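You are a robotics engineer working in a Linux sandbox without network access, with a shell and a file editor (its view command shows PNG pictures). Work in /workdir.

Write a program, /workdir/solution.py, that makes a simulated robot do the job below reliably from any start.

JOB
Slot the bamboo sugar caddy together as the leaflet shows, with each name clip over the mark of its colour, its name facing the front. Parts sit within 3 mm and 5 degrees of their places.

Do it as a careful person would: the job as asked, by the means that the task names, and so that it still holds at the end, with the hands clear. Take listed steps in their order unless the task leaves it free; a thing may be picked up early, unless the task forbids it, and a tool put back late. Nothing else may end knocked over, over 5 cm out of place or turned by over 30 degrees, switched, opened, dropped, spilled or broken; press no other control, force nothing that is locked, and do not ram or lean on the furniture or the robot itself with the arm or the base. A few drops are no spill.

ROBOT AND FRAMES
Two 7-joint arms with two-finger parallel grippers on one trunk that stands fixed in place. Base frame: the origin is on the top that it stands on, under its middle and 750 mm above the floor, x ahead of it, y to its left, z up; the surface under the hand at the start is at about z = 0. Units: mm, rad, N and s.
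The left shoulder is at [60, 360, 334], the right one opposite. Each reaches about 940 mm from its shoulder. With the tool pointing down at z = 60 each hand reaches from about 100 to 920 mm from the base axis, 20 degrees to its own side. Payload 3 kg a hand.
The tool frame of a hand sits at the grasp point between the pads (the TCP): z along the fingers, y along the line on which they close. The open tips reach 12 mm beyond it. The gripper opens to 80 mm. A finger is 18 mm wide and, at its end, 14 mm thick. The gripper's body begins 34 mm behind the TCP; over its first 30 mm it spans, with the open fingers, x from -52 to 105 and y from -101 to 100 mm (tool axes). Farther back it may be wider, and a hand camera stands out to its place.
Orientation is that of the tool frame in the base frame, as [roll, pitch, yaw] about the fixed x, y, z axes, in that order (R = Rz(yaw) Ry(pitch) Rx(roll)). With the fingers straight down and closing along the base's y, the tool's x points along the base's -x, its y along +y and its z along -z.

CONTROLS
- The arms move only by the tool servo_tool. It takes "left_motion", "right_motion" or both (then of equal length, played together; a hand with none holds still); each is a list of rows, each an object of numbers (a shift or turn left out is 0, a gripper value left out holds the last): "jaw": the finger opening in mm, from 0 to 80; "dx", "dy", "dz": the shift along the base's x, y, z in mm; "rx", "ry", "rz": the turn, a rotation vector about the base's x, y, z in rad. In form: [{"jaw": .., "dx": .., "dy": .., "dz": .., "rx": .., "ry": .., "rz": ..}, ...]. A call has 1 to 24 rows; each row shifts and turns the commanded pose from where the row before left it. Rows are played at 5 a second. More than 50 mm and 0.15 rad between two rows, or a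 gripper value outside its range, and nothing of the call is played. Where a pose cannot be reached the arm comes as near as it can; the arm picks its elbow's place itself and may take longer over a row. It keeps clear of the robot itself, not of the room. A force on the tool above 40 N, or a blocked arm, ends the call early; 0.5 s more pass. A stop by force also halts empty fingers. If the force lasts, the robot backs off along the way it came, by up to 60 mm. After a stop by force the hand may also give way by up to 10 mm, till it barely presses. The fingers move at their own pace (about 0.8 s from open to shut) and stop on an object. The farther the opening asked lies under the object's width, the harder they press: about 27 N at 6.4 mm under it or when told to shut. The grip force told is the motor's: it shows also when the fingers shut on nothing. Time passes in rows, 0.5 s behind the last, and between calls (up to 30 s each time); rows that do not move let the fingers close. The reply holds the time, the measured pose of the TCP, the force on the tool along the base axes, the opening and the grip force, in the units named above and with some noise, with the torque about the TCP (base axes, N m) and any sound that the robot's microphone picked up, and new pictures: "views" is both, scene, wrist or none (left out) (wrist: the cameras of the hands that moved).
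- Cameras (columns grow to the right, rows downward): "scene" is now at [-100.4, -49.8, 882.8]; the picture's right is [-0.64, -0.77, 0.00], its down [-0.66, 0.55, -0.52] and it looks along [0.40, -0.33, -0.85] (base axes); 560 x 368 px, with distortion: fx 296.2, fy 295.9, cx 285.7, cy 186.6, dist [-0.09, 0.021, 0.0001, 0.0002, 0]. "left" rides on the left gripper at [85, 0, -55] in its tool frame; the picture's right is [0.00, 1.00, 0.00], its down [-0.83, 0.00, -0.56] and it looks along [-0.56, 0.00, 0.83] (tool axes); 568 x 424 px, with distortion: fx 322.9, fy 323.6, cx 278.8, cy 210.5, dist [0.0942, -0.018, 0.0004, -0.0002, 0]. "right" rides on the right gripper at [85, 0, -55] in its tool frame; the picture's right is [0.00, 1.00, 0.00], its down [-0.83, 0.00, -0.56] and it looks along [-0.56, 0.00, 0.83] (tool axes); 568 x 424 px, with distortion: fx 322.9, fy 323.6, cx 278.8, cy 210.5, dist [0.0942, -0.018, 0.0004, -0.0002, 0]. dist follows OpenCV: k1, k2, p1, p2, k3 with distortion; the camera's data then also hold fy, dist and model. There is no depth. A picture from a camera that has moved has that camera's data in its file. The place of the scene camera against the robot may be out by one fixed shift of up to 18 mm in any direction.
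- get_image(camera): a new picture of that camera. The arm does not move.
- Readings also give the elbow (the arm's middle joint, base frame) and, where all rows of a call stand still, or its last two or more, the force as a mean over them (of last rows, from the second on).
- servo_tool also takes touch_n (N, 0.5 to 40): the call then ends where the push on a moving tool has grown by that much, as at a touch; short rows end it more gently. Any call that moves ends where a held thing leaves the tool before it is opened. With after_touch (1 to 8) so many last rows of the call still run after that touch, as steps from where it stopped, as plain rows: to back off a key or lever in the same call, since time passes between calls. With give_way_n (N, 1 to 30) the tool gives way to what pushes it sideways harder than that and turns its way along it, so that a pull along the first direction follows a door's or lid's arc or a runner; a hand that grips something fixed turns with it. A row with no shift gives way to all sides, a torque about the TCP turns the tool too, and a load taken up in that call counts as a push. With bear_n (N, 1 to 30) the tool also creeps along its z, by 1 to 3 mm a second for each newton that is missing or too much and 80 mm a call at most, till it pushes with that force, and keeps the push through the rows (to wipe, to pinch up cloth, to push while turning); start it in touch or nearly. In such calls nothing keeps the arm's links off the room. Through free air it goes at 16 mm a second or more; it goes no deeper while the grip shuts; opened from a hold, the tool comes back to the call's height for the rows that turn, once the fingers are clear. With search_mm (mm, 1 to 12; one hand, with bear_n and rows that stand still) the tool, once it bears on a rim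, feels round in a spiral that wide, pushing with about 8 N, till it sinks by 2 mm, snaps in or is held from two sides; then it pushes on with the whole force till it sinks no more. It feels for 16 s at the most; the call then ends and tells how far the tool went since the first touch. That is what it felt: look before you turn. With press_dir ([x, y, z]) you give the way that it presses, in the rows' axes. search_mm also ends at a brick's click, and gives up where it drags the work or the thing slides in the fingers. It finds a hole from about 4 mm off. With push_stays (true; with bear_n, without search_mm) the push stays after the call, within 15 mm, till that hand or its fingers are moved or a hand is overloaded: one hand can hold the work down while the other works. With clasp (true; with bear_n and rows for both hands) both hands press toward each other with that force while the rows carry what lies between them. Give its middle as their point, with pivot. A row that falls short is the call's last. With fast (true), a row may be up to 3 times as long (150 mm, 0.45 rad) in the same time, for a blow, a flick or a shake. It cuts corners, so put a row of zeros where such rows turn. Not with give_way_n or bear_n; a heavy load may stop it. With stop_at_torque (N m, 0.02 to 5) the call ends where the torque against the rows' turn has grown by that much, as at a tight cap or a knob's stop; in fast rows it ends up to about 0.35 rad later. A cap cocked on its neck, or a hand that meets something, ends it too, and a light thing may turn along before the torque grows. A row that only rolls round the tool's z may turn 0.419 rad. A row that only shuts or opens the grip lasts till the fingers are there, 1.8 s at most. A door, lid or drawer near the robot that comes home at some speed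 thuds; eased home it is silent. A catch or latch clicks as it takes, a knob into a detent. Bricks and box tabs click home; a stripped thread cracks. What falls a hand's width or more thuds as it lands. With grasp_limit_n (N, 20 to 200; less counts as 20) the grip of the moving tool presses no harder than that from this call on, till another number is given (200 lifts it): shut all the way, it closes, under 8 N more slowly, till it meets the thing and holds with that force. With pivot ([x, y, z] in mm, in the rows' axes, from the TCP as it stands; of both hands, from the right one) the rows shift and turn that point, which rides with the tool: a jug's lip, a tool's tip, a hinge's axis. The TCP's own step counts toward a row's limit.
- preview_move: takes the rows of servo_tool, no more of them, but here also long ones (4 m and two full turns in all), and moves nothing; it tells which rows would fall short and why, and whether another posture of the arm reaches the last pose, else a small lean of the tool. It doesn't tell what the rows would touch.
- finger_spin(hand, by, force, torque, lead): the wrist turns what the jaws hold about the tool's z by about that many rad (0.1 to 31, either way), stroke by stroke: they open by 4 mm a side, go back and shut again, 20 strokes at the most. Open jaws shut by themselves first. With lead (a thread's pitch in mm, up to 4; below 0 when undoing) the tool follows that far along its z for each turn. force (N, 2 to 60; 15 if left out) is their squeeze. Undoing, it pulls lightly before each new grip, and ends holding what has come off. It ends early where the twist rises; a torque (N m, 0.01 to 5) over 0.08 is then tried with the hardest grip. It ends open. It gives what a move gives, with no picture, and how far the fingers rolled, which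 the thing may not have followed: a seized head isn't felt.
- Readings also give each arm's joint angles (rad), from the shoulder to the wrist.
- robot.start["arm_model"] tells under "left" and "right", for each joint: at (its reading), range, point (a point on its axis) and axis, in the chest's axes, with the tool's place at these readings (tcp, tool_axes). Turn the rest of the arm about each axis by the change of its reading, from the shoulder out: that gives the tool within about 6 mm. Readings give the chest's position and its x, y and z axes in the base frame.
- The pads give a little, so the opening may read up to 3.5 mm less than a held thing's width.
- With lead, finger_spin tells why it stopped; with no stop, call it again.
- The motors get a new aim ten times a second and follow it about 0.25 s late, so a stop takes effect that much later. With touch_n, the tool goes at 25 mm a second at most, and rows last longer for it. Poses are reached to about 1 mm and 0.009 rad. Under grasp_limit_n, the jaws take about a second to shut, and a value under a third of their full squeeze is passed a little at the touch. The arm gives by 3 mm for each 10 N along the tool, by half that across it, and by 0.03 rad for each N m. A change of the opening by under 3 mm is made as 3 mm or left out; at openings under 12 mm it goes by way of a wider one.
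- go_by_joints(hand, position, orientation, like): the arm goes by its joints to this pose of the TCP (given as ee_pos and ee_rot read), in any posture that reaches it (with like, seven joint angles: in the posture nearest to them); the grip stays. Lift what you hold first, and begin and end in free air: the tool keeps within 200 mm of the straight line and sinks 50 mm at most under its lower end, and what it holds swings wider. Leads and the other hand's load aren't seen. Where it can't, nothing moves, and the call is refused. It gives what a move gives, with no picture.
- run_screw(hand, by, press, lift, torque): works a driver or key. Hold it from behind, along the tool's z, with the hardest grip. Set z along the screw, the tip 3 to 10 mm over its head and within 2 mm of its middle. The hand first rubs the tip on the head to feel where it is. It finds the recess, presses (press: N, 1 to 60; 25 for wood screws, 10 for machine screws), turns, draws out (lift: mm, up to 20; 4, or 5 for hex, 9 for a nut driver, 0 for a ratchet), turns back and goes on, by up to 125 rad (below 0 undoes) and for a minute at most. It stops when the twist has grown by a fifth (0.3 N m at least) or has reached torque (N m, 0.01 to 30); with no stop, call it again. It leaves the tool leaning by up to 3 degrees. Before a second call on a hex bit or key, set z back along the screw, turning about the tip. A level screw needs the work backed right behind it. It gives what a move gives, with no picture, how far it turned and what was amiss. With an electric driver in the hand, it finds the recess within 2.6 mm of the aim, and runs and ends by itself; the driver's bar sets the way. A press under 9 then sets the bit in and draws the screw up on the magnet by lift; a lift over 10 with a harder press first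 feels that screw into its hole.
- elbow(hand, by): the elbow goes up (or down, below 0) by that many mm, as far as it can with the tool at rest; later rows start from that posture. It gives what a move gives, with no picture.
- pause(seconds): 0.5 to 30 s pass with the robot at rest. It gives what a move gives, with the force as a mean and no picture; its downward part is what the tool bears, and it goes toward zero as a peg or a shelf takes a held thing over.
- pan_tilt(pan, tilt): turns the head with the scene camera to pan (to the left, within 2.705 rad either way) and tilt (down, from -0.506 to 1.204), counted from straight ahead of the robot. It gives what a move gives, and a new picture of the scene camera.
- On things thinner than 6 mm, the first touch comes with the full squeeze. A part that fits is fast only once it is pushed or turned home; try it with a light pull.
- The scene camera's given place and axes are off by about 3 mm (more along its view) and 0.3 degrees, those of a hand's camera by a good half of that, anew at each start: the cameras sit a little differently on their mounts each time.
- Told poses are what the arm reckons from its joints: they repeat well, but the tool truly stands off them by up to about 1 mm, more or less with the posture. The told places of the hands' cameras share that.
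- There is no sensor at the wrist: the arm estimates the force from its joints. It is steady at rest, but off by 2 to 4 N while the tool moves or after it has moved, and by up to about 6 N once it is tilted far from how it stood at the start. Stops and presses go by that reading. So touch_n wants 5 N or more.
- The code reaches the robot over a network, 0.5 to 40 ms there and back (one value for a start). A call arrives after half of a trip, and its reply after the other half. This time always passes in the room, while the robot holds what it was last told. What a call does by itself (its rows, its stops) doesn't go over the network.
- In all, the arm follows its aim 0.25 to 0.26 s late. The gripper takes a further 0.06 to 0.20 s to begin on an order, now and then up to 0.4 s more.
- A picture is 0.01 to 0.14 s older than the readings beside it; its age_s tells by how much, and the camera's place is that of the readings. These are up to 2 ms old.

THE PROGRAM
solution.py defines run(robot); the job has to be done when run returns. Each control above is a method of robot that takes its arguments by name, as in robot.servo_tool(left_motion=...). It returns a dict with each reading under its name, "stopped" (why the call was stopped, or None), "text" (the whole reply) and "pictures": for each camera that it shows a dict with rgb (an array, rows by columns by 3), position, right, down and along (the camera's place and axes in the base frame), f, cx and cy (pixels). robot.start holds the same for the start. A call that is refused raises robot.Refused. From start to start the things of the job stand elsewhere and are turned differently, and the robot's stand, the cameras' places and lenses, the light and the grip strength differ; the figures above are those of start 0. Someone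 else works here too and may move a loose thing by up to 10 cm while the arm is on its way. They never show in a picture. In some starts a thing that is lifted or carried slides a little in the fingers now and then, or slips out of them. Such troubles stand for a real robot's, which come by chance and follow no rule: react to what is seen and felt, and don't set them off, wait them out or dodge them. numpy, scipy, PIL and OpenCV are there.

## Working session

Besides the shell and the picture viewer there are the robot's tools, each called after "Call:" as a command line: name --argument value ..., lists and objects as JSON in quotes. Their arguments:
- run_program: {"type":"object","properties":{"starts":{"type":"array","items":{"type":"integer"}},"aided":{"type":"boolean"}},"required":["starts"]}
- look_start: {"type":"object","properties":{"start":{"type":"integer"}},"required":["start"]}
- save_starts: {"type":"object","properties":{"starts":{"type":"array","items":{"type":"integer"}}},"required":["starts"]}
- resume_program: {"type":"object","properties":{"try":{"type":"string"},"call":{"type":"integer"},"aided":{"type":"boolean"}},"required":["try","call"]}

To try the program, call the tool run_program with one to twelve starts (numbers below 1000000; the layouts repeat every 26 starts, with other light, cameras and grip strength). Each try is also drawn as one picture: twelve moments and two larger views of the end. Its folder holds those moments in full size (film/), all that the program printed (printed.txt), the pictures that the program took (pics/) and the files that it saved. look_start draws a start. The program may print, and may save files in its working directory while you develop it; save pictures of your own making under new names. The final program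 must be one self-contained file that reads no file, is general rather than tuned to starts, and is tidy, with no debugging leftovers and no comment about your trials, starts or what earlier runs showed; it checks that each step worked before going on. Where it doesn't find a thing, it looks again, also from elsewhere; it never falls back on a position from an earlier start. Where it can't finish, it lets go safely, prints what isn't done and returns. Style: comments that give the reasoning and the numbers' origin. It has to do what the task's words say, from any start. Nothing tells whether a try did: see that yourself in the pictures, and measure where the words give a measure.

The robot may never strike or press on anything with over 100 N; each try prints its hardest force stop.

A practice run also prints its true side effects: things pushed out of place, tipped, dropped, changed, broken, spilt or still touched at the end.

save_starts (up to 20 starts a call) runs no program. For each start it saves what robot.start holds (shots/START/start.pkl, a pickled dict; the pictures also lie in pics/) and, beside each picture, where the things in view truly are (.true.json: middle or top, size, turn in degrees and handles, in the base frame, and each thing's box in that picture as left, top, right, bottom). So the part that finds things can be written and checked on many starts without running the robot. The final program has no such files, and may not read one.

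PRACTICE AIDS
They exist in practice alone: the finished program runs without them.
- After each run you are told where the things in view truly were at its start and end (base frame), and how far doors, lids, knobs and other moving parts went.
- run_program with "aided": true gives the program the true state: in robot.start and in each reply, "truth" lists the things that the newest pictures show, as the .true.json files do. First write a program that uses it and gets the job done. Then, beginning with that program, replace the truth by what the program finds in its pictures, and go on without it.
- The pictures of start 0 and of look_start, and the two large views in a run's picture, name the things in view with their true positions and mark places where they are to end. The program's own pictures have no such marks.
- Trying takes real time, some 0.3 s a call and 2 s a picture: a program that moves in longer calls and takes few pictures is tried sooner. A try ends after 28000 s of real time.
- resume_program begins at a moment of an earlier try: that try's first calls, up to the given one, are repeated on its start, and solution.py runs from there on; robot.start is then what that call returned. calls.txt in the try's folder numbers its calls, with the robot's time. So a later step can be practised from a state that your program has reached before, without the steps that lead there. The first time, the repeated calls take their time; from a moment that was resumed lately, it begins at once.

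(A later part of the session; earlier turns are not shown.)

Call:
run_program --starts '[29,19]' --aided true

```text
start 29: the program ran to its end; ended at 1051 s after 635 calls; force stops 0; side effects: none; picture: runs/020_start29/film.png
truly, at the start (base frame, mm): caddy base middle [314.0, -422.0, 84.0], turned 88.0 degrees; stepped fin middle [312.0, -758.0, 71.0], turned 178.0 degrees; stepped fin middle [315.0, -693.0, 71.0], turned 178.0 degrees; stepped fin middle [317.0, -628.0, 71.0], turned 178.0 degrees; low cross wall middle [469.0, -138.0, 38.0], turned 88.0 degrees; middle cross wall middle [319.0, -132.0, 51.0], turned 88.0 degrees; high cross wall middle [239.0, -130.0, 63.0], turned 88.0 degrees; header sign middle [399.0, -135.0, 40.0], turned 88.0 degrees; name clip middle [479.0, -413.0, 39.0], turned 88.0 degrees; name clip middle [474.0, -553.0, 39.0], turned 88.0 degrees; name clip middle [482.0, -343.0, 39.0], turned 88.0 degrees; name clip middle [477.0, -483.0, 39.0], turned 88.0 degrees; clip rail middle [478.0, -448.0, 28.0], turned 88.0 degrees; long grey board middle [344.0, -423.0, 4.0], turned 88.0 degrees; wall holder middle [354.0, -134.0, 17.0], turned 88.0 degrees; fin holder middle [315.0, -693.0, 17.0], turned 88.0 degrees
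truly, at the end (base frame, mm): caddy base middle [314.0, -422.0, 84.0], turned 88.0 degrees; stepped fin middle [312.0, -480.0, 69.0], turned 178.0 degrees; stepped fin middle [314.0, -422.0, 69.0], turned 178.0 degrees; stepped fin middle [316.0, -364.0, 69.0], turned 178.0 degrees; low cross wall middle [396.0, -425.0, 49.0], turned 88.0 degrees; middle cross wall middle [314.0, -422.0, 62.0], turned -92.0 degrees; high cross wall middle [232.0, -419.0, 74.0], turned -92.0 degrees; header sign middle [232.0, -420.0, 152.0], turned -92.0 degrees; name clip middle [394.0, -513.0, 65.0], turned 88.0 degrees; name clip middle [396.0, -455.0, 65.0], turned 88.0 degrees; name clip middle [397.0, -397.0, 65.0], turned 88.0 degrees; name clip middle [399.0, -339.0, 65.0], turned 88.0 degrees; clip rail middle [479.0, -448.0, 28.0], turned 88.0 degrees; long grey board middle [344.0, -423.0, 4.0], turned 88.0 degrees; fin holder middle [316.0, -693.0, 17.0], turned 88.0 degrees; wall holder middle [354.0, -134.0, 17.0], turned 88.0 degrees
All parts were seen in their places.
calls 635 t 1051.1 cpu 201

start 19: the program ran to its end; ended at 1041 s after 636 calls; force stops 0; side effects: none; picture: runs/020_start19/film.png
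truly, at the start (base frame, mm): caddy base middle [362.0, -496.0, 84.0], turned -7.0 degrees; stepped fin middle [380.0, -801.0, 71.0], turned 180.0 degrees; stepped fin middle [380.0, -736.0, 71.0], turned 180.0 degrees; stepped fin middle [381.0, -671.0, 71.0], turned 180.0 degrees; low cross wall middle [520.0, -177.0, 38.0], turned 90.0 degrees; middle cross wall middle [370.0, -176.0, 51.0], turned 90.0 degrees; high cross wall middle [290.0, -176.0, 63.0], turned 90.0 degrees; header sign middle [450.0, -177.0, 40.0], turned 90.0 degrees; name clip middle [538.0, -453.0, 39.0], turned 90.0 degrees; name clip middle [537.0, -593.0, 39.0], turned 90.0 degrees; name clip middle [538.0, -383.0, 39.0], turned 90.0 degrees; name clip middle [537.0, -523.0, 39.0], turned 90.0 degrees; long grey board middle [402.0, -466.0, 4.0], turned 90.0 degrees; clip rail middle [537.0, -488.0, 28.0], turned 90.0 degrees; fin holder middle [380.0, -736.0, 17.0], turned 90.0 degrees; wall holder middle [405.0, -176.0, 17.0], turned 90.0 degrees
truly, at the end (base frame, mm): caddy base middle [362.0, -496.0, 84.0], turned -7.0 degrees; stepped fin middle [305.0, -489.0, 69.0], turned 82.0 degrees; stepped fin middle [362.0, -496.0, 69.0], turned 83.0 degrees; stepped fin middle [420.0, -504.0, 69.0], turned 82.0 degrees; low cross wall middle [352.0, -578.0, 49.0], turned -7.0 degrees; middle cross wall middle [362.0, -496.0, 62.0], turned -7.0 degrees; high cross wall middle [374.0, -415.0, 74.0], turned -7.0 degrees; header sign middle [373.0, -415.0, 152.0], turned -7.0 degrees; name clip middle [267.0, -567.0, 65.0], turned -7.0 degrees; name clip middle [323.0, -574.0, 65.0], turned -7.0 degrees; name clip middle [380.0, -582.0, 65.0], turned -7.0 degrees; name clip middle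 [438.0, -589.0, 65.0], turned -7.0 degrees; fin holder middle [380.0, -736.0, 17.0], turned 90.0 degrees; long grey board middle [403.0, -466.0, 4.0], turned 90.0 degrees; leaflet middle [41.0, -704.0, 133.0], turned 102.0 degrees; clip rail middle [539.0, -488.0, 28.0], turned 90.0 degrees
All parts were seen in their places.
calls 636 t 1041.2 cpu 178
```

```bash
cd /workdir; ls; wc -l src/*.py; cat build.py; cat src/p0_head.py src/p1*.py
```

```text
__pycache__
build.py
devhook.py
explib.py
faults.py
kin.py
lg.sh
margins.py
mont.py
ov.py
pics
replay.py
runs
shape_p.pkl
shapefit.py
shapefit2.py
shots
solution.py
src
src_v1
src_v2
src_v3
start0
t1.py
t_agr.py
t_clip.py
t_dbg.py
t_plan.py
t_reach.py
t_s2.py
t_search.py
t_survey.py
t_track.py
t_watch.py
tab.py
vis.py
    9 src/p0_head.py
   48 src/p1_math.py
   83 src/p2_shape.py
  120 src/p3_view.py
   64 src/p4_kit.py
  174 src/p5_fit.py
  165 src/p6_reach.py
   79 src/p7_arm.py
  648 src/p8_job.py
 1390 total
import glob,sys
src=''.join(open(f).read() for f in sorted(glob.glob('/workdir/src/p*.py')))
if len(sys.argv)>1 and sys.argv[1]=='dev': src+='\n\n'+open('/workdir/devhook.py').read()
open('/workdir/solution.py','w').write(src)
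import collections
import itertools
import math

import cv2
import numpy as np
from numpy.linalg import inv, norm
from scipy.spatial.transform import Rotation


# ---------------------------------------------------------------- poses

def rot(axis, angle):
    """Rotation matrix (or a stack of them) about axis 0, 1 or 2."""
    angle = np.asarray(angle, float)
    i, j = (axis + 1) % 3, (axis + 2) % 3
    R = np.zeros(angle.shape + (3, 3))
    R[..., axis, axis] = 1
    R[..., i, i] = R[..., j, j] = np.cos(angle)
    R[..., j, i] = np.sin(angle)
    R[..., i, j] = -R[..., j, i]
    return R


def pose(at=(0, 0, 0), R=np.eye(3)):
    T = np.eye(4)
    T[:3, :3], T[:3, 3] = R, at
    return T


def flat(x, y, z=0.0, deg=0.0):
    """An upright pose, turned by deg about the vertical."""
    return pose((x, y, z), rot(2, math.radians(deg)))


def nudge(v):
    """The pose of a shift v[:3] and a rotation vector v[3:]."""
    return pose(v[:3], Rotation.from_rotvec(v[3:]).as_matrix())


def apart(A, B):
    """Shift and rotation vector that lead from pose A to pose B, in A's axes."""
    D = inv(A) @ B
    return np.r_[D[:3, 3], Rotation.from_matrix(D[:3, :3]).as_rotvec()]


def apply(T, points):
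    return points @ T[:3, :3].T + T[:3, 3]


def heading(T):
    return math.degrees(math.atan2(T[1, 0], T[0, 0]))


def raised(T, dz):
    return flat(0, 0, dz) @ T
```

```bash
cd /workdir; cat src/p2*.py src/p3*.py src/p4*.py
```

```text
# ---------------------------------------------------------------- shapes

class Slab:
    """An outline in the x-z plane (anticlockwise), extruded along y, then put at `at`."""

    CELL = 0.25  # mm per cell of the raster that answers "is this point inside?"

    def __init__(self, outline, thick, at=np.eye(4), holes=()):
        self.outline, self.half, self.at = np.array(outline, float), thick / 2, at
        self.holes = [np.array(h, float)[::-1] for h in holes]
        self.lo, self.hi = self.outline.min(0), self.outline.max(0)
        raster = np.zeros(((self.hi - self.lo) / self.CELL).astype(int)[::-1] + 2, np.uint8)
        cv2.fillPoly(raster, [np.round((o - self.lo) / self.CELL).astype(np.int32)
                              for o in [self.outline] + self.holes], 1)
        # Shrunk by half a millimetre, so that a slab does not hide its own edges.
        self.raster = cv2.erode(raster, np.ones((5, 5), np.uint8), borderValue=0) > 0

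    def edges(self, step):
        """Points along all edges: rows of [point, tangent, normal of either face]."""
        rows = []
        for ring in [self.outline] + self.holes:
            ring = np.insert(ring, 1, 0.0, axis=1)
            ways = np.roll(ring, -1, 0) - ring
            lengths = norm(ways, axis=1)
            ways /= lengths[:, None]
            outs = np.stack([ways[:, 2], 0 * lengths, -ways[:, 0]], 1)
            across = np.array([0.0, 1, 0])
            for i, (p, way, out, length) in enumerate(zip(ring, ways, outs, lengths)):
                if length > 4:  # shorter edges drown in the blur of their neighbours
                    for s in self._spread(length, step):
                        for side in (-across, across):
                            rows.append([p + s * way + self.half * side, way, out, side])
                if out @ outs[i - 1] < 0.8 and min(length, lengths[i - 1]) > 4:
                    for s in self._spread(2 * self.half, step):
                        rows.append([p + (s - self.half) * across, across, out, outs[i - 1]])
        rows = np.array(rows) @ self.at[:3, :3].T
        rows[:, 0] += self.at[:3, 3]
        return rows

    @staticmethod
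    def _spread(length, step):
        n = max(1, int(length / step + 0.37))
        return (np.arange(n) + 0.5) * length / n

    def hides(self, T, eye, points):
        """Which of the points this slab, on a body at T, hides from the eye."""
        back = inv(T @ self.at)
        a = apply(back, points)
        d = apply(back, eye) - a
        d[np.abs(d) < 1e-9] = 1e-9
        t0 = (np.array([self.lo[0], 0.4 - self.half, self.lo[1]]) - a) / d
        t1 = (np.array([self.hi[0], self.half - 0.4, self.hi[1]]) - a) / d
        enter = np.maximum(np.minimum(t0, t1).max(1), 0)
        leave = np.minimum(np.maximum(t0, t1).min(1), 1)
        hit = np.flatnonzero(enter < leave)
        t = enter[hit, None] + (leave - enter)[hit, None] * np.linspace(0.02, 0.98, 9)
        xz = a[hit, None, ::2] + t[..., None] * d[hit, None, ::2]
        cell = np.round((xz - self.lo) / self.CELL).astype(int)
        hidden = np.zeros(len(points), bool)
        hidden[hit] = self.raster[cell[..., 1], cell[..., 0]].any(1)
        return hidden


class Shape:
    """A rigid body of slabs."""

    def __init__(self, *slabs, step=4.0):
        self.slabs = slabs
        self.edges = np.concatenate([s.edges(step) for s in slabs])
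        self.points = self.edges[:, 0]


def box(x0, x1, z0, z1):
    return [(x0, z0), (x1, z0), (x1, z1), (x0, z1)]


def slot(x, mouth, root, half=2.9, bevel=2.5):
    """Outline points of a slot with a bevelled mouth, in anticlockwise order."""
    s = 1 if root > mouth else -1
    return [(x - s * (half + bevel), mouth), (x - s * half, mouth + s * bevel), (x - s * half, root),
            (x + s * half, root), (x + s * half, mouth + s * bevel), (x + s * (half + bevel), mouth)]


# ---------------------------------------------------------------- seeing

CELL = 3.0   # mm per cell of the search grid
WAYS = 12    # edge directions told apart in the search


class View:
    """One picture with its camera; `mount.at` corrects the told place of the camera."""

    def __init__(self, picture, mount, blinds=()):
        axes = np.array([picture["right"], picture["down"], picture["along"]], float).T
        self.told = pose(picture["position"], Rotation.from_matrix(axes).as_matrix())
        self.mount = mount
        self.f = np.array([picture["f"], picture.get("fy", picture["f"])])
        self.centre = np.array([picture["cx"], picture["cy"]])
        self.dist = np.array(picture.get("dist", np.zeros(5)), float)
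        self.rgb = np.asarray(picture["rgb"], np.float32)
        self.size = np.array(self.rgb.shape[1::-1])
        self.blinds = list(blinds)  # (shape, pose) of what stands before the lens
        self.smooth = cv2.GaussianBlur(self.rgb, (0, 0), 0.8)
        self.slope = [cv2.Sobel(self.smooth, cv2.CV_32F, *d, scale=1 / 8) for d in ((1, 0), (0, 1))]
        # Edges are judged against the local brightness, so dark wood counts like pale wood.
        grey = cv2.GaussianBlur(self.rgb.mean(2), (0, 0), 3)
        self.level = grey + 0.25 * grey.mean()

    @property
    def cam(self):
        return self.told @ self.mount.at

    def project(self, points):
        c = apply(inv(self.cam), points)
        xy = np.clip(c[..., :2] / np.maximum(c[..., 2:], 1e-3), -2, 2)
        x, y = xy[..., 0], xy[..., 1]
        r2 = x * x + y * y
        k1, k2, p1, p2, k3 = self.dist
        near = np.minimum(r2, 2)  # the lens polynomial folds back far outside the picture
        gain = 1 + near * (k1 + near * (k2 + near * k3))
        return np.stack([x * gain + 2 * p1 * x * y + p2 * (r2 + 2 * x * x),
                         y * gain + p1 * (r2 + 2 * y * y) + 2 * p2 * x * y], -1) * self.f + self.centre

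    def inside(self, uv, border=4):
        return np.all((uv > border) & (uv < self.size - 1 - border), -1)

    def open_to(self, points, bodies):
        """Which points are in the picture and behind none of the (shape, pose) bodies."""
        free = self.inside(self.project(points))
        for shape, T in list(bodies) + self.blinds:
            for slab in shape.slabs:
                free[free] = ~slab.hides(T, self.cam[:3, 3], points[free])
        return free

    def visible(self, edges, bodies):
        """Which edge points (base frame) can be seen, on an edge that is not seen end on."""
        to_eye = self.cam[:3, 3] - edges[:, 0]
        to_eye /= norm(to_eye, axis=1)[:, None]
        along, face_a, face_b = np.einsum("nkj,nj->kn", edges[:, 1:], to_eye)
        seen = (np.maximum(face_a, face_b) > 0.03) & (np.abs(along) < 0.96)
        seen[seen] = self.open_to(edges[seen, 0], bodies)
        return seen

    def trace(self, edges):
        """Pixels of edge points, and the unit vectors along and across the edge there."""
        uv = self.project(edges[:, 0])
        along = self.project(edges[:, 0] + edges[:, 1]) - uv
        along /= norm(along, axis=1, keepdims=True) + 1e-9
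        return uv, along, along[:, ::-1] * (1, -1)

    def sway(self, edges, T):
        """Pixels by which edge points move across their edges, per mm and rad of the frame T."""
        uv, _, across = self.trace(edges)
        moved = self.project(edges[:, :1] + 0.1 * T[:3, :3].T) - uv[:, None]
        per_mm = np.einsum("nij,nj->ni", moved, across) / 0.1
        return np.c_[per_mm, np.cross(apply(inv(T), edges[:, 0]), per_mm)]

    @staticmethod
    def sample(image, uv):
        uv = uv.astype(np.float32)
        return cv2.remap(image, uv[..., 0], uv[..., 1], cv2.INTER_LINEAR, borderMode=cv2.BORDER_REPLICATE)

    def crossings(self, edges, reach):
        """Every half pixel across each edge point: how much of an edge lies there, and just where."""
        uv, along, across = self.trace(edges)
        offsets = np.arange(-reach - 0.5, reach + 0.6, 0.5)
        line = uv[:, None] + offsets[:, None] * across[:, None]
        gx, gy = (sum(self.sample(s, line + k * along[:, None]) for k in (-1.5, 0, 1.5)) / 3 for s in self.slope)
        normal = norm(gx * across[:, None, :1] + gy * across[:, None, 1:], axis=2)
        astray = norm(gx * along[:, None, :1] + gy * along[:, None, 1:], axis=2)
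        left, mid, right = normal[:, :-2], normal[:, 1:-1], normal[:, 2:]
        contrast = np.maximum(mid - 1.5 * astray[:, 1:-1], 0) / self.sample(self.level, uv[:, None])
        # Weight: a half at a slope of 4 % of the brightness per pixel, well above the grain.
        weight = ((mid >= left) & (mid > right)) * contrast ** 2 / (contrast ** 2 + 0.04 ** 2)
        peak = np.clip(0.25 * (left - right) / np.minimum(left - 2 * mid + right, -1e-6), -0.25, 0.25)
        return weight, offsets[1:-1] + peak

    def misses(self, edges, reach):
        """How many pixels each edge point lies off the nearest good edge, and that edge's weight."""
        weight, offset = self.crossings(edges, reach)
        best = np.arange(len(edges)), np.argmax(weight * np.exp(-0.5 * (offset / (0.6 * reach)) ** 2), 1)
        return offset[best], weight[best]

    def echoes(self, xs, ys, z):
        """For each direction, a map (0 to 100) of the picture's edges as if they lay at height z."""
        uv = self.project(np.stack(np.broadcast_arrays(xs[:, None], ys, z), -1))
        plan = self.sample(self.smooth, uv) / self.sample(self.level, uv)[..., None]
        gx, gy = np.gradient(plan, axis=(0, 1))
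        maps = []
        for angle in np.arange(WAYS) * math.pi / WAYS:
            c, s = math.cos(angle), math.sin(angle)
            contrast = np.maximum(norm(gy * c - gx * s, axis=2) - 2 * norm(gx * c + gy * s, axis=2), 0)
            echo = 100 * self.inside(uv) * contrast ** 2 / (contrast ** 2 + 0.06 ** 2)
            maps.append(cv2.dilate(echo.astype(np.uint8), np.ones((2, 2), np.uint8)))
        return np.array(maps)


def placed(edges, T):
    out = edges @ T[:3, :3].T
    out[:, 0] += T[:3, 3]
    return out



# ---------------------------------------------------------------- the kit
# The sizes were measured with the hand camera. A part's x runs along it, y through it and
# z up. The caddy's x points to its front, and its origin lies under its middle.

PLATE = 5.0                  # thickness of fins, walls and sign
FLOOR = 16.0                 # height of the caddy's floor
BOARD = 8.0                  # height of the grey board that everything stands on
FIN_PLACES = (0, -58, 58)    # y of the floor slots
BAYS = (-87, -29, 29, 87)    # y of the four compartments and of their colour marks
FRONT = 97.0                 # x of the face that bears the marks


def block(length, width, height, holes=()):
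    lying = pose((0, 0, height / 2), rot(0, -math.pi / 2))
    return Slab(box(-length / 2, length / 2, -width / 2, width / 2), height, lying, holes)


def base_shape():
    holes = [box(x - 15.75, x + 15.75, y - 3.1, y + 3.1) for x in (-42, 42) for y in FIN_PLACES]
    side = [(-97, FLOOR), (97, FLOOR), (97, 66), (69, 66), (-55.5, 116), (-67, 151),
            *slot(-82, 151, 129), (-97, 151)]
    return Shape(block(194, 242, FLOOR, holes), *[Slab(side, PLATE, flat(0, y)) for y in (-118.5, 118.5)])


def fin_shape():
    tab = [(-15, 0), (-15, -9), (-13, -11), (13, -11), (15, -9), (15, 0)]
    return Shape(Slab([(-95, 0), *[(x + u, z) for x in (-42, 42) for u, z in tab], (95, 0), (95, 50),
                       *slot(82, 50, 25), (68.5, 50), (14, 75), *slot(0, 75, 37.5), (-14, 75),
                       (-69, 100), *slot(-82, 100, 50), (-95, 100)], PLATE))


def wall_shape(height):
    slots = [p for x in sorted(FIN_PLACES) for p in slot(x, 0, height / 2)]
    return Shape(Slab([(-112, 0), *slots, (112, 0), (115, 3), (115, height), (-115, height), (-115, 3)], PLATE))


def sign_shape():
    return Shape(Slab([(-131, 0), *slot(-118.5, 0, 12), *slot(118.5, 0, 12), (131, 0), (131, 46),
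                       (123, 54), (-123, 54), (-131, 46)], PLATE))


def clip_shape():
    """A U that rests on an edge at z = 0. The long leg, at -y, bears the name."""
    profile = [(-5.75, -15), (-2.8, -13), (-2.8, 0), (2.8, 0), (2.8, -22), (5.75, -24), (5.75, 5), (-5.75, 5)]
    return Shape(Slab(profile, 40, flat(0, 0, 0, -90)), step=2.5)


class Thing:
    """A body at the pose `at` on another one, or in the robot's base frame."""

    def __init__(self, name, shape=None, on=None, at=np.eye(4)):
        self.name, self.shape, self.on, self.at = name, shape, on, at

    @property
    def T(self):
        return self.at if self.on is None else self.on.T @ self.at

    def rides_on(self, other):
        return self is other or (self.on is not None and self.on.rides_on(other))

    def hand_over(self, on):
        self.at, self.on = inv(on.T) @ self.T, on
```

```bash
cd /workdir; cat src/p5*.py src/p6*.py src/p7*.py
```

```text
# ---------------------------------------------------------------- finding things
# How far a fit may move a thing (one sigma; mm along and rad about the thing's own axes).

ANYWHERE = (30, 30, 1.5, 1e-4, 1e-4, 0.3)      # it stands upright on the board
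ON_BOARD = (30, 30, 0.1, 1e-4, 1e-4, 0.3)      # the same, with the board's height taken as known
NEARBY = (3, 3, 1.5, 1e-4, 1e-4, 0.03)         # the same, once it has been snapped to its edges
NUDGED = (12, 12, 0, 0, 0, 0.035)              # spans that cover the coarse search's grid
SLID = (4, 0, 6, 0, 0.12, 0)                   # spans in which a part that has slid is sought
MOUNT = (1.5, 1.5, 3, 0.004, 0.004, 0.004)     # a hand camera's told place is off by about this


class Scene:
    """The things whose places are known, and how to match them with pictures."""

    def __init__(self):
        self.things = []

    def bodies(self):
        return [(t.shape, t.T) for t in self.things]

    def riders(self, *carriers):
        return [t for t in self.things if any(t.rides_on(c) for c in carriers)]

    def hidden(self, eye, points):
        """The share of the points that something hides from the eye."""
        return np.any([slab.hides(T, eye, points) for shape, T in self.bodies() for slab in shape.slabs], 0).mean()

    def sightings(self, views, things, free=()):
        """For each view that shows any of the things: it, their visible edges, and how many pixels
        these move per mm and rad of each free thing (six columns for each; a camera may be one)."""
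        edges = np.concatenate([placed(t.shape.edges, t.T) for t in things])
        owner = np.repeat(np.arange(len(things)), [len(t.shape.edges) for t in things])
        for view in views:
            seen = view.visible(edges, self.bodies())
            if seen.any():
                sways = [-view.sway(edges[seen], view.cam) if t is view.mount else
                         view.sway(edges[seen], t.T) * np.array([o.rides_on(t) for o in things])[owner[seen], None]
                         for t in free]
                yield view, edges[seen], np.hstack(sways) if free else None

    def snap(self, views, thing, spans, things=None):
        """Tries all moves of the thing within the spans (mm and rad, own axes) and takes the best.

        A plate's two edges look alike, so a fit that starts a few pixels off may settle on the wrong one.
        """
        things = things or self.riders(thing)
        points = np.concatenate([apply(t.T, t.shape.points) for t in things])
        frame = next((view.cam for view in views if view.mount is thing), thing.T)
        # A step of the grid moves no point by more than a millimetre.
        unit = np.repeat([1, 1 / norm(points - frame[:3, 3], axis=1).max()], 3)
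        steps = np.array(list(itertools.product(*[range(-n, n + 1) for n in np.ceil(spans / unit).astype(int)])))
        grid, score = (steps * unit).astype(np.float32), -0.15 * norm(steps, axis=1)
        for view, edges, sway in self.sightings(views, things, [thing]):
            reach = min(int((np.abs(sway) @ spans).max()) + 2, 80)
            weight, _ = view.crossings(edges, reach)
            # Each edge is widened to about a step either way.
            wide = 2 * max(1, round(np.median(norm(sway[:, :3], axis=1)))) + 1
            weight = cv2.blur(cv2.dilate(weight, np.ones((1, wide), np.uint8)), (wide, 1))
            cells = np.clip(2 * (sway.astype(np.float32) @ grid.T + reach) + 0.5, 0, 4 * reach).astype(np.int16)
            score += np.take_along_axis(weight, cells, 1).sum(0)
        thing.at = thing.at @ nudge(grid[score.argmax()])

    def fit(self, views, free, reaches=(4, 3, 2, 2), things=None):
        """Moves the free things ({thing: sigmas}) till the edges lie on those in the pictures."""
        before = [t.at for t in free]
        stiffness = np.concatenate(list(free.values())) ** -2.0
        for reach in reaches:
            rows = [(sway, *view.misses(edges, reach))
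                    for view, edges, sway in self.sightings(views, things or self.riders(*free), free)]
            if not rows:
                return
            J, miss, weight = map(np.concatenate, zip(*rows))
            drift = np.concatenate([apart(at, t.at) for at, t in zip(before, free)])
            step = np.zeros(len(drift))
            for _ in range(5):
                # Neighbouring points share their errors, so each counts for a half at most.
                w = 0.5 * weight / (1 + (3 * (miss - J @ step) / reach) ** 2)
                step = np.linalg.solve(J.T @ (J * w[:, None]) + np.diag(stiffness),
                                       J.T @ (w * miss) - stiffness * drift)
            for t, v in zip(free, step.reshape(-1, 6)):
                t.at = t.at @ nudge(v)

    def support(self, views, things):
        """How many of the things' visible edge points lie on an edge, and how many there are."""
        hits = count = 0
        for view, edges, _ in self.sightings(views, things):
            miss, weight = view.misses(edges, 3)
            hits += weight @ np.exp(-0.5 * miss ** 2)
            count += len(miss)
        return hits, count

    def share(self, views, thing):
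        """The share of edge points that lie on an edge, of the thing and all that rides on it."""
        hits, count = self.support(views, self.riders(thing))
        return hits / (count + 1)

    def track(self, views, thing, sigmas, heights):
        """Measures a part that has most likely stayed put, but may have slid in its own plane to about one
        of the heights. Returns the share of its edge points that lie on an edge."""
        before, results = thing.at, []
        for height in (None, *heights):
            thing.at = before @ flat(0, 0, height or 0)
            if height is not None:
                self.snap(views, thing, SLID)
            self.fit(views, {thing: sigmas})
            # A search always finds a little more by chance, so it has to win by a tenth.
            results.append((self.share(views, thing) * (1 if height is None else 0.9), thing.at))
        share, thing.at = max(results, key=lambda r: r[0])
        return share

    def agreement(self, views, thing):
        """The share of edge points that lie on an edge, of those that fix x or those that fix y.

        The worse of the two counts: a plate that has slid along itself still matches in most of its length.
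        """
        hits, count = np.full(2, 4.0), np.full(2, 8.0)
        for view, edges, sway in self.sightings(views, self.riders(thing), [thing]):
            miss, weight = view.misses(edges, 3)
            share = sway[:, :2] ** 2
            share /= share.sum(1, keepdims=True) + 1e-9
            hits += weight * np.exp(-0.5 * miss ** 2) @ share
            count += share.sum(0)
        return (hits / count).min()

    def guesses(self, views, thing, middle, spread, number=10):
        """Upright poses, within `spread` (x, y) of `middle`, where the thing's top edges find echoes."""
        edges = np.concatenate([placed(t.shape.edges, inv(thing.T) @ t.T) for t in self.riders(thing)])
        edges = edges[(edges[:, 2:, 2].max(1) > 0.99)][::4]
        levels, level_of = np.unique(np.round(edges[:, 0, 2]), return_inverse=True)
        rim = int(norm(edges[:, 0, :2], axis=1).max() / CELL) + 1
        nx, ny = (2 * np.array(spread) / CELL).astype(int)
        xs, ys = (m - s + CELL * np.arange(-rim, n + rim) for m, s, n in zip(middle, spread, (nx, ny)))
        echoes = [np.max([v.echoes(xs, ys, BOARD + z) for v in views], 0) for z in levels]
        found = []
        # Turned by half a step of 3 degrees, a point 130 mm out is still within its cell's blur.
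        for deg in range(-180, 180, 3):
            turned = placed(edges, flat(0, 0, 0, deg))
            cells = np.round(turned[:, 0, :2] / CELL).astype(int) + rim
            ways = np.round(np.arctan2(turned[:, 1, 1], turned[:, 1, 0]) / math.pi * WAYS).astype(int) % WAYS
            score = np.zeros((nx, ny), np.uint16)
            for (i, j), way, level in zip(cells, ways, level_of):
                score += echoes[level][way, i:i + nx, j:j + ny]
            for _ in range(3):
                i, j = np.unravel_index(score.argmax(), score.shape)
                found.append((int(score[i, j]), flat(xs[i + rim], ys[j + rim], BOARD, deg)))
                score[max(i - 4, 0):i + 5, max(j - 4, 0):j + 5] = 0
        best = []
        for _, T in sorted(found, key=lambda f: -f[0]):
            if len(best) < number and all(norm(apart(T, B) / (12, 12, 1, 1, 1, 0.2)) > 1 for B in best):
                best.append(T)
        return best

    def choose(self, views, things, options):
        """Gives the things those poses, of several sets, with which they explain the pictures best."""
        def merit(poses):
            for thing, at in zip(things, poses):
                thing.at = at
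            hits, count = self.support(views, self.riders(*things))
            # A fifth of the points find some edge by chance; only hits beyond that count.
            return hits - 0.2 * count

        merit(max(options, key=merit))

    def search(self, views, thing, middle, spread):
        """Finds the thing, with all that rides on it, within `spread` (x, y) of `middle`."""
        options = []
        for T in self.guesses(views, thing, middle, spread):
            thing.at = T
            self.snap(views, thing, NUDGED)
            self.fit(views, {thing: ANYWHERE})
            options.append([thing.at])
        self.choose(views, [thing], options)


# ---------------------------------------------------------------- the arms' reach
# Links and ranges are those of robot.start["arm_model"], with every joint turned back to zero.
# They are the right arm's; with the same readings the left arm stands as its mirror image.

SHOULDER = np.array([60.0, -360, 334])
UPPER, FORE, PALM = np.array([[82.5, 0, 316], [-82.5, 0, 384], [-88, 0, 207]])
RANGES = np.array([(-2.862, 2.862), (-1.728, 1.728), (-2.862, 2.862), (0.105, 3.037),
                   (-2.862, 2.862), (-0.576, 3.124), (-3.648, 2.077)])
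DOWN = np.diag([-1.0, 1, -1])       # fingers down, the camera on the side of -x
MIRROR = np.diag([1.0, -1, 1, 1])


def chain(q):
    """For postures q: the tool's poses, and a point on and the direction of each joint's axis."""
    shape = q.shape[:-1]
    R, at = np.broadcast_to(np.eye(3), shape + (3, 3)), np.broadcast_to(SHOULDER, shape + (3,))
    points, axes = [], []
    for i, link in enumerate((None, None, UPPER, FORE, None, PALM, None)):
        axis = 1 if i % 2 else 2
        points.append(at)
        axes.append(R[..., axis])
        R = R @ rot(axis, q[..., i])
        at = at if link is None else at + R @ link
    T = np.zeros(shape + (4, 4))
    T[..., :3, :3], T[..., :3, 3], T[..., 3, 3] = R, at, 1
    return T, np.stack(points, -2), np.stack(axes, -2)


def postures(T):
    """The postures that reach the pose T. With the last joint given, the others follow in closed form."""
    q7 = np.linspace(*RANGES[6], 191)
    R6 = T[:3, :3] @ rot(2, -q7)
    wrist = T[:3, 3] - R6 @ PALM - SHOULDER
    a, b = norm(UPPER), norm(FORE)
    with np.errstate(invalid="ignore"):
        q4 = np.arccos(((wrist ** 2).sum(1) - a * a - b * b) / (2 * a * b))
        q4 += math.atan2(UPPER[0], UPPER[2]) - math.atan2(FORE[0], FORE[2])
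        in4, in6 = rot(1, -q4) @ UPPER + FORE, np.einsum("nji,nj->ni", R6, wrist)
        roll = np.arcsin(-in6[:, 1] / in4[:, 0])
    found = []
    for q5 in (roll, np.sign(roll) * math.pi - roll):
        q6 = np.arctan2(in4[:, 0] * np.cos(q5), in4[:, 2]) - np.arctan2(in6[:, 0], in6[:, 2])
        q6 = (q6 + 2) % math.tau - 2
        R3 = R6 @ rot(1, -q6) @ rot(2, -q5) @ rot(1, -q4)
        for s in (1, -1):
            q1, q3 = np.arctan2(s * R3[:, 1, 2], s * R3[:, 0, 2]), np.arctan2(s * R3[:, 2, 1], -s * R3[:, 2, 0])
            found.append(np.stack([q1, s * np.arccos(np.clip(R3[:, 2, 2], -1, 1)), q3, q4, q5, q6, q7], 1))
    Q = np.concatenate(found)
    return Q[np.all((Q > RANGES[:, 0]) & (Q < RANGES[:, 1]), 1)]


def rear_room(Q, rear):
    """How far the elbow's housing, a drum 220 long and 140 across, keeps ahead of x = rear."""
    _, points, axes = chain(Q)
    along = np.abs(axes[..., 3, 0])
    return points[..., 3, 0] - 110 * along - 70 * np.sqrt(np.maximum(1 - along ** 2, 0)) - rear


def strain(Q, rear):
    """Under 1 for an easy posture, about 10 for one past bearing.

    Easy: no joint near its end, the elbow up, ahead of `rear` and off the neck, the hand
    off the arm's own shoulder and foot, and the arm hardly twisted.
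    """
    spare = np.minimum(Q - RANGES[:, 0], RANGES[:, 1] - Q)
    tool, points, axes = chain(Q)
    elbow = points[..., 3, :]
    # Balls of 45 mm radius fill the hand, and balls of 60 mm the shoulder and its column.
    hand = np.einsum("...ij,kj->...ki", tool[..., :3, :], [(0, -65, -70, 1), (0, 65, -70, 1), (70, 0, -65, 1)])
    own = SHOULDER + np.stack([k * axes[..., 1, :] - (0, 0, down)
                               for k, down in ((-70, 0), (70, 0), (0, 80), (0, 160), (0, 240))], -2)
    hand_room = norm(hand[..., None, :] - own[..., None, :, :], axis=-1).min((-1, -2)) - 105
    lacks = [*np.moveaxis((0.2 - spare) / 0.055, -1, 0), (15 - rear_room(Q, rear)) / 8, (25 - hand_room) / 8,
             (540 - elbow[..., 2]) / 60, (230 - norm(elbow[..., :2], axis=-1)) / 30]
    return (np.maximum(lacks, 0) ** 2).sum(0) + 0.6 * (Q[..., 2] ** 2 + Q[..., 4] ** 2)


def skeleton(q):
    """Points along the middle of the arm and hand; no part of them is over 70 mm from one."""
    tool, points, _ = chain(q)
    bones = np.concatenate([points[[0, 3, 5]], apply(tool, np.array([(0, 0, -207), (0, 0, 0.0)]))])
    return np.concatenate([*np.linspace(bones[:-1], bones[1:], 8),
                           apply(tool, np.array([(0, -60, -70), (0, 60, -70), (60, 0, -65.0)]))])


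def column(T, rise, rear):
    """The easiest way to move straight between T and `rise` above it: its strain and top posture.

    The servo spreads a move over the joints with the least turning, so that is what is followed here.
    """
    Q = postures(T)
    if not len(Q):
        return math.inf, None
    Q = Q[np.argsort(strain(Q, rear))[:24]]
    worst, steps = strain(Q, rear), int(rise / 20) + 1
    for _ in range(steps):
        tool, points, axes = chain(Q)
        J = np.concatenate([np.cross(axes, tool[:, None, :3, 3] - points), axes], 2).swapaxes(1, 2)
        Q = Q + np.linalg.pinv(J)[..., 2] * rise / steps
        worst = np.maximum(worst, strain(Q, rear))
    best = worst.argmin()
    above = postures(raised(T, rise))
    if not len(above):
        return math.inf, None
    return worst[best], above[norm(above - Q[best], axis=1).argmin()]


# ---------------------------------------------------------------- room for the hand
# Boxes round the hand, in the tool's axes, as the other hand's camera shows it: low and high corner.

TIP = 12.0   # the fingertips reach this far beyond the TCP
HOUSING = np.array([[(-20, -102, -44), (20, 102, -34)], [(-32, -104, -105), (32, 104, -44)],   # body
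                    [(-52, -18, -85), (-28, 18, -45)],                                         # connector
                    [(75, -14, -82), (110, 14, -48)], [(20, -8, -95), (80, 8, -58)],           # camera, strut
                    [(-55, -55, -270), (55, 55, -105)]], float)                                # wrist
FINGER = Shape(Slab([(5, -7), (10, -22), (10, -36), (28, -36), (28, -24), (16, -5), (16, 13.5), (0, 13.5), (0, -7)],
                    23, flat(0, 0, 0, 90)))


HAND = Shape(*[Slab(box(lo[0], hi[0], lo[2], hi[2]), hi[1] - lo[1]) for lo, hi in HOUSING])


def finger_boxes(opening):
    y = opening / 2
    right = np.array([[(-9.5, y, -6), (9.5, y + 14, TIP)], [(-11, y, -34), (11, y + 26, -6)]])
    return np.concatenate([right, right * (1, -1, 1)])


def gap(T, boxes, points):
    """The least distance between the points and the boxes of a body at T."""
    local = apply(inv(T), points)[:, None]
    lo, hi = boxes.min(1), boxes.max(1)
    return math.sqrt((np.maximum(np.maximum(lo - local, local - hi), 0) ** 2).sum(2).min())


def corners(boxes):
    return np.array([c for b in boxes for c in itertools.product(*b.T)])


def route(start, end, boxes, points, rear):
    """Postures by which the hand (with its load: `boxes`) gets from one posture to another."""
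    rim = corners(boxes)

    def room(q):
        tool = chain(q)[0]
        low = apply(tool, rim)
        # The arm's own foot stands under the shoulder, and the leaflet in line with it.
        return (gap(tool, boxes, points) - 20, rear_room(q, rear), low[:, 0].min() - 150,
                norm(low[:, :2] - SHOULDER[:2], axis=1).min() - 170)

    allowed = np.minimum(np.minimum(room(start), room(end)), 0) - 8
    out = np.array([0, 0.3, 0, -0.45, 0, 0.15, 0])   # stretches the arm out, and up a little, at the same tilt
    ways = [[]]
    for k in (1, 2):
        ways += [[(start + end) / 2 + k * out], [start + k * out, end + k * out]]
    lacks = []
    for way in ways:
        stops = np.array([start, *way, end])
        path = np.concatenate([np.linspace(a, b, 16) for a, b in zip(stops, stops[1:])])
        lacks.append(np.maximum(allowed - np.min([room(q) for q in path], 0), 0).sum())
        if lacks[-1] == 0:
            break
    return [*ways[np.argmin(lacks)], end]


# ---------------------------------------------------------------- driving the arms

class Trouble(Exception):
    """A step did not work out."""


class Arm:
    """One arm. Rows shift the commanded pose, so that (`aim`) is kept beside the measured one."""

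    def __init__(self, robot, side):
        self.robot, self.side = robot, side
        self.hand, self.camera = Thing("hand"), Thing("camera")
        self.read(robot.start)
        self.aim = self.hand.at

    def read(self, reply):
        turn = Rotation.from_euler("xyz", reply[f"{self.side}_ee_rot"]).as_matrix()
        self.hand.at = pose(reply[f"{self.side}_ee_pos"], turn)
        self.q = np.array(reply[f"{self.side}_joint angles"], float)
        self.width = reply[f"{self.side}_gripper_width"]
        self.stopped = reply.get("stopped")
        if self.stopped:
            self.aim = self.hand.at

    def play(self, rows, **options):
        self.read(self.robot.servo_tool(**{f"{self.side}_motion": rows}, **options))

    def move(self, *poses, step=40.0, jaw=None, touch=None):
        """Goes straight from pose to pose, `step` mm a row. False if something stopped it on the way."""
        rows = []
        for T in poses:
            shift = T[:3, 3] - self.aim[:3, 3]
            turn = Rotation.from_matrix(T[:3, :3] @ self.aim[:3, :3].T).as_rotvec()
            # A turn counts by the way of a point 130 mm out, such as a wall's end.
            count = int(max(norm(shift) / step, norm(turn) / min(step / 130, 0.12))) + 1
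            row = dict(zip(("dx", "dy", "dz", "rx", "ry", "rz"), (np.r_[shift, turn] / count).tolist()))
            rows += [row if jaw is None else {**row, "jaw": float(jaw)}] * count
            self.aim = T
        # Two still rows let the arm catch up with its aim, so the readings suit a picture.
        rows += [{}] * 2
        for i in range(0, len(rows), 24):
            self.play(rows[i:i + 24], **({"touch_n": touch} if touch else {}))
            if self.stopped:
                return False
        return True

    def swing(self, q, splits=2):
        """Goes by the joints to the posture q. A swing that is refused is tried in halves."""
        T = chain(q)[0] if self.side == "right" else MIRROR @ chain(q)[0] @ MIRROR
        try:
            reply = self.robot.go_by_joints(
                hand=self.side, position=T[:3, 3].tolist(), like=q.tolist(),
                orientation=Rotation.from_matrix(T[:3, :3]).as_euler("xyz").tolist())
        except self.robot.Refused as refusal:
            if not splits:
                raise Trouble(f"the arm finds no way: {refusal}") from None
            self.swing((self.q + q) / 2, splits - 1)
            return self.swing(q, splits - 1)
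        self.aim = T
        self.read(reply)
        if self.stopped:
            raise Trouble(f"the arm was stopped on its way: {self.stopped}")

    def grip(self, opening):
        self.play([{"jaw": float(opening)}, {}, {}])

    def rest(self):
        self.read(self.robot.pause(seconds=0.5))

    def fingers(self):
        """The fingers as (shape, pose); the pads give by 0.7 mm each."""
        return [(FINGER, self.hand.T @ flat(0, 0, 0, deg) @ flat(0, self.width / 2 - 0.7)) for deg in (0, 180)]

    def view(self, other=None):
        """A picture of the hand's camera, in which the other arm's hand may stand."""
        blinds = self.fingers() + ([(HAND, other.hand.T), *other.fingers()] if other else [])
        return View(self.robot.get_image(camera=self.side)["pictures"][self.side], self.camera, blinds)
```

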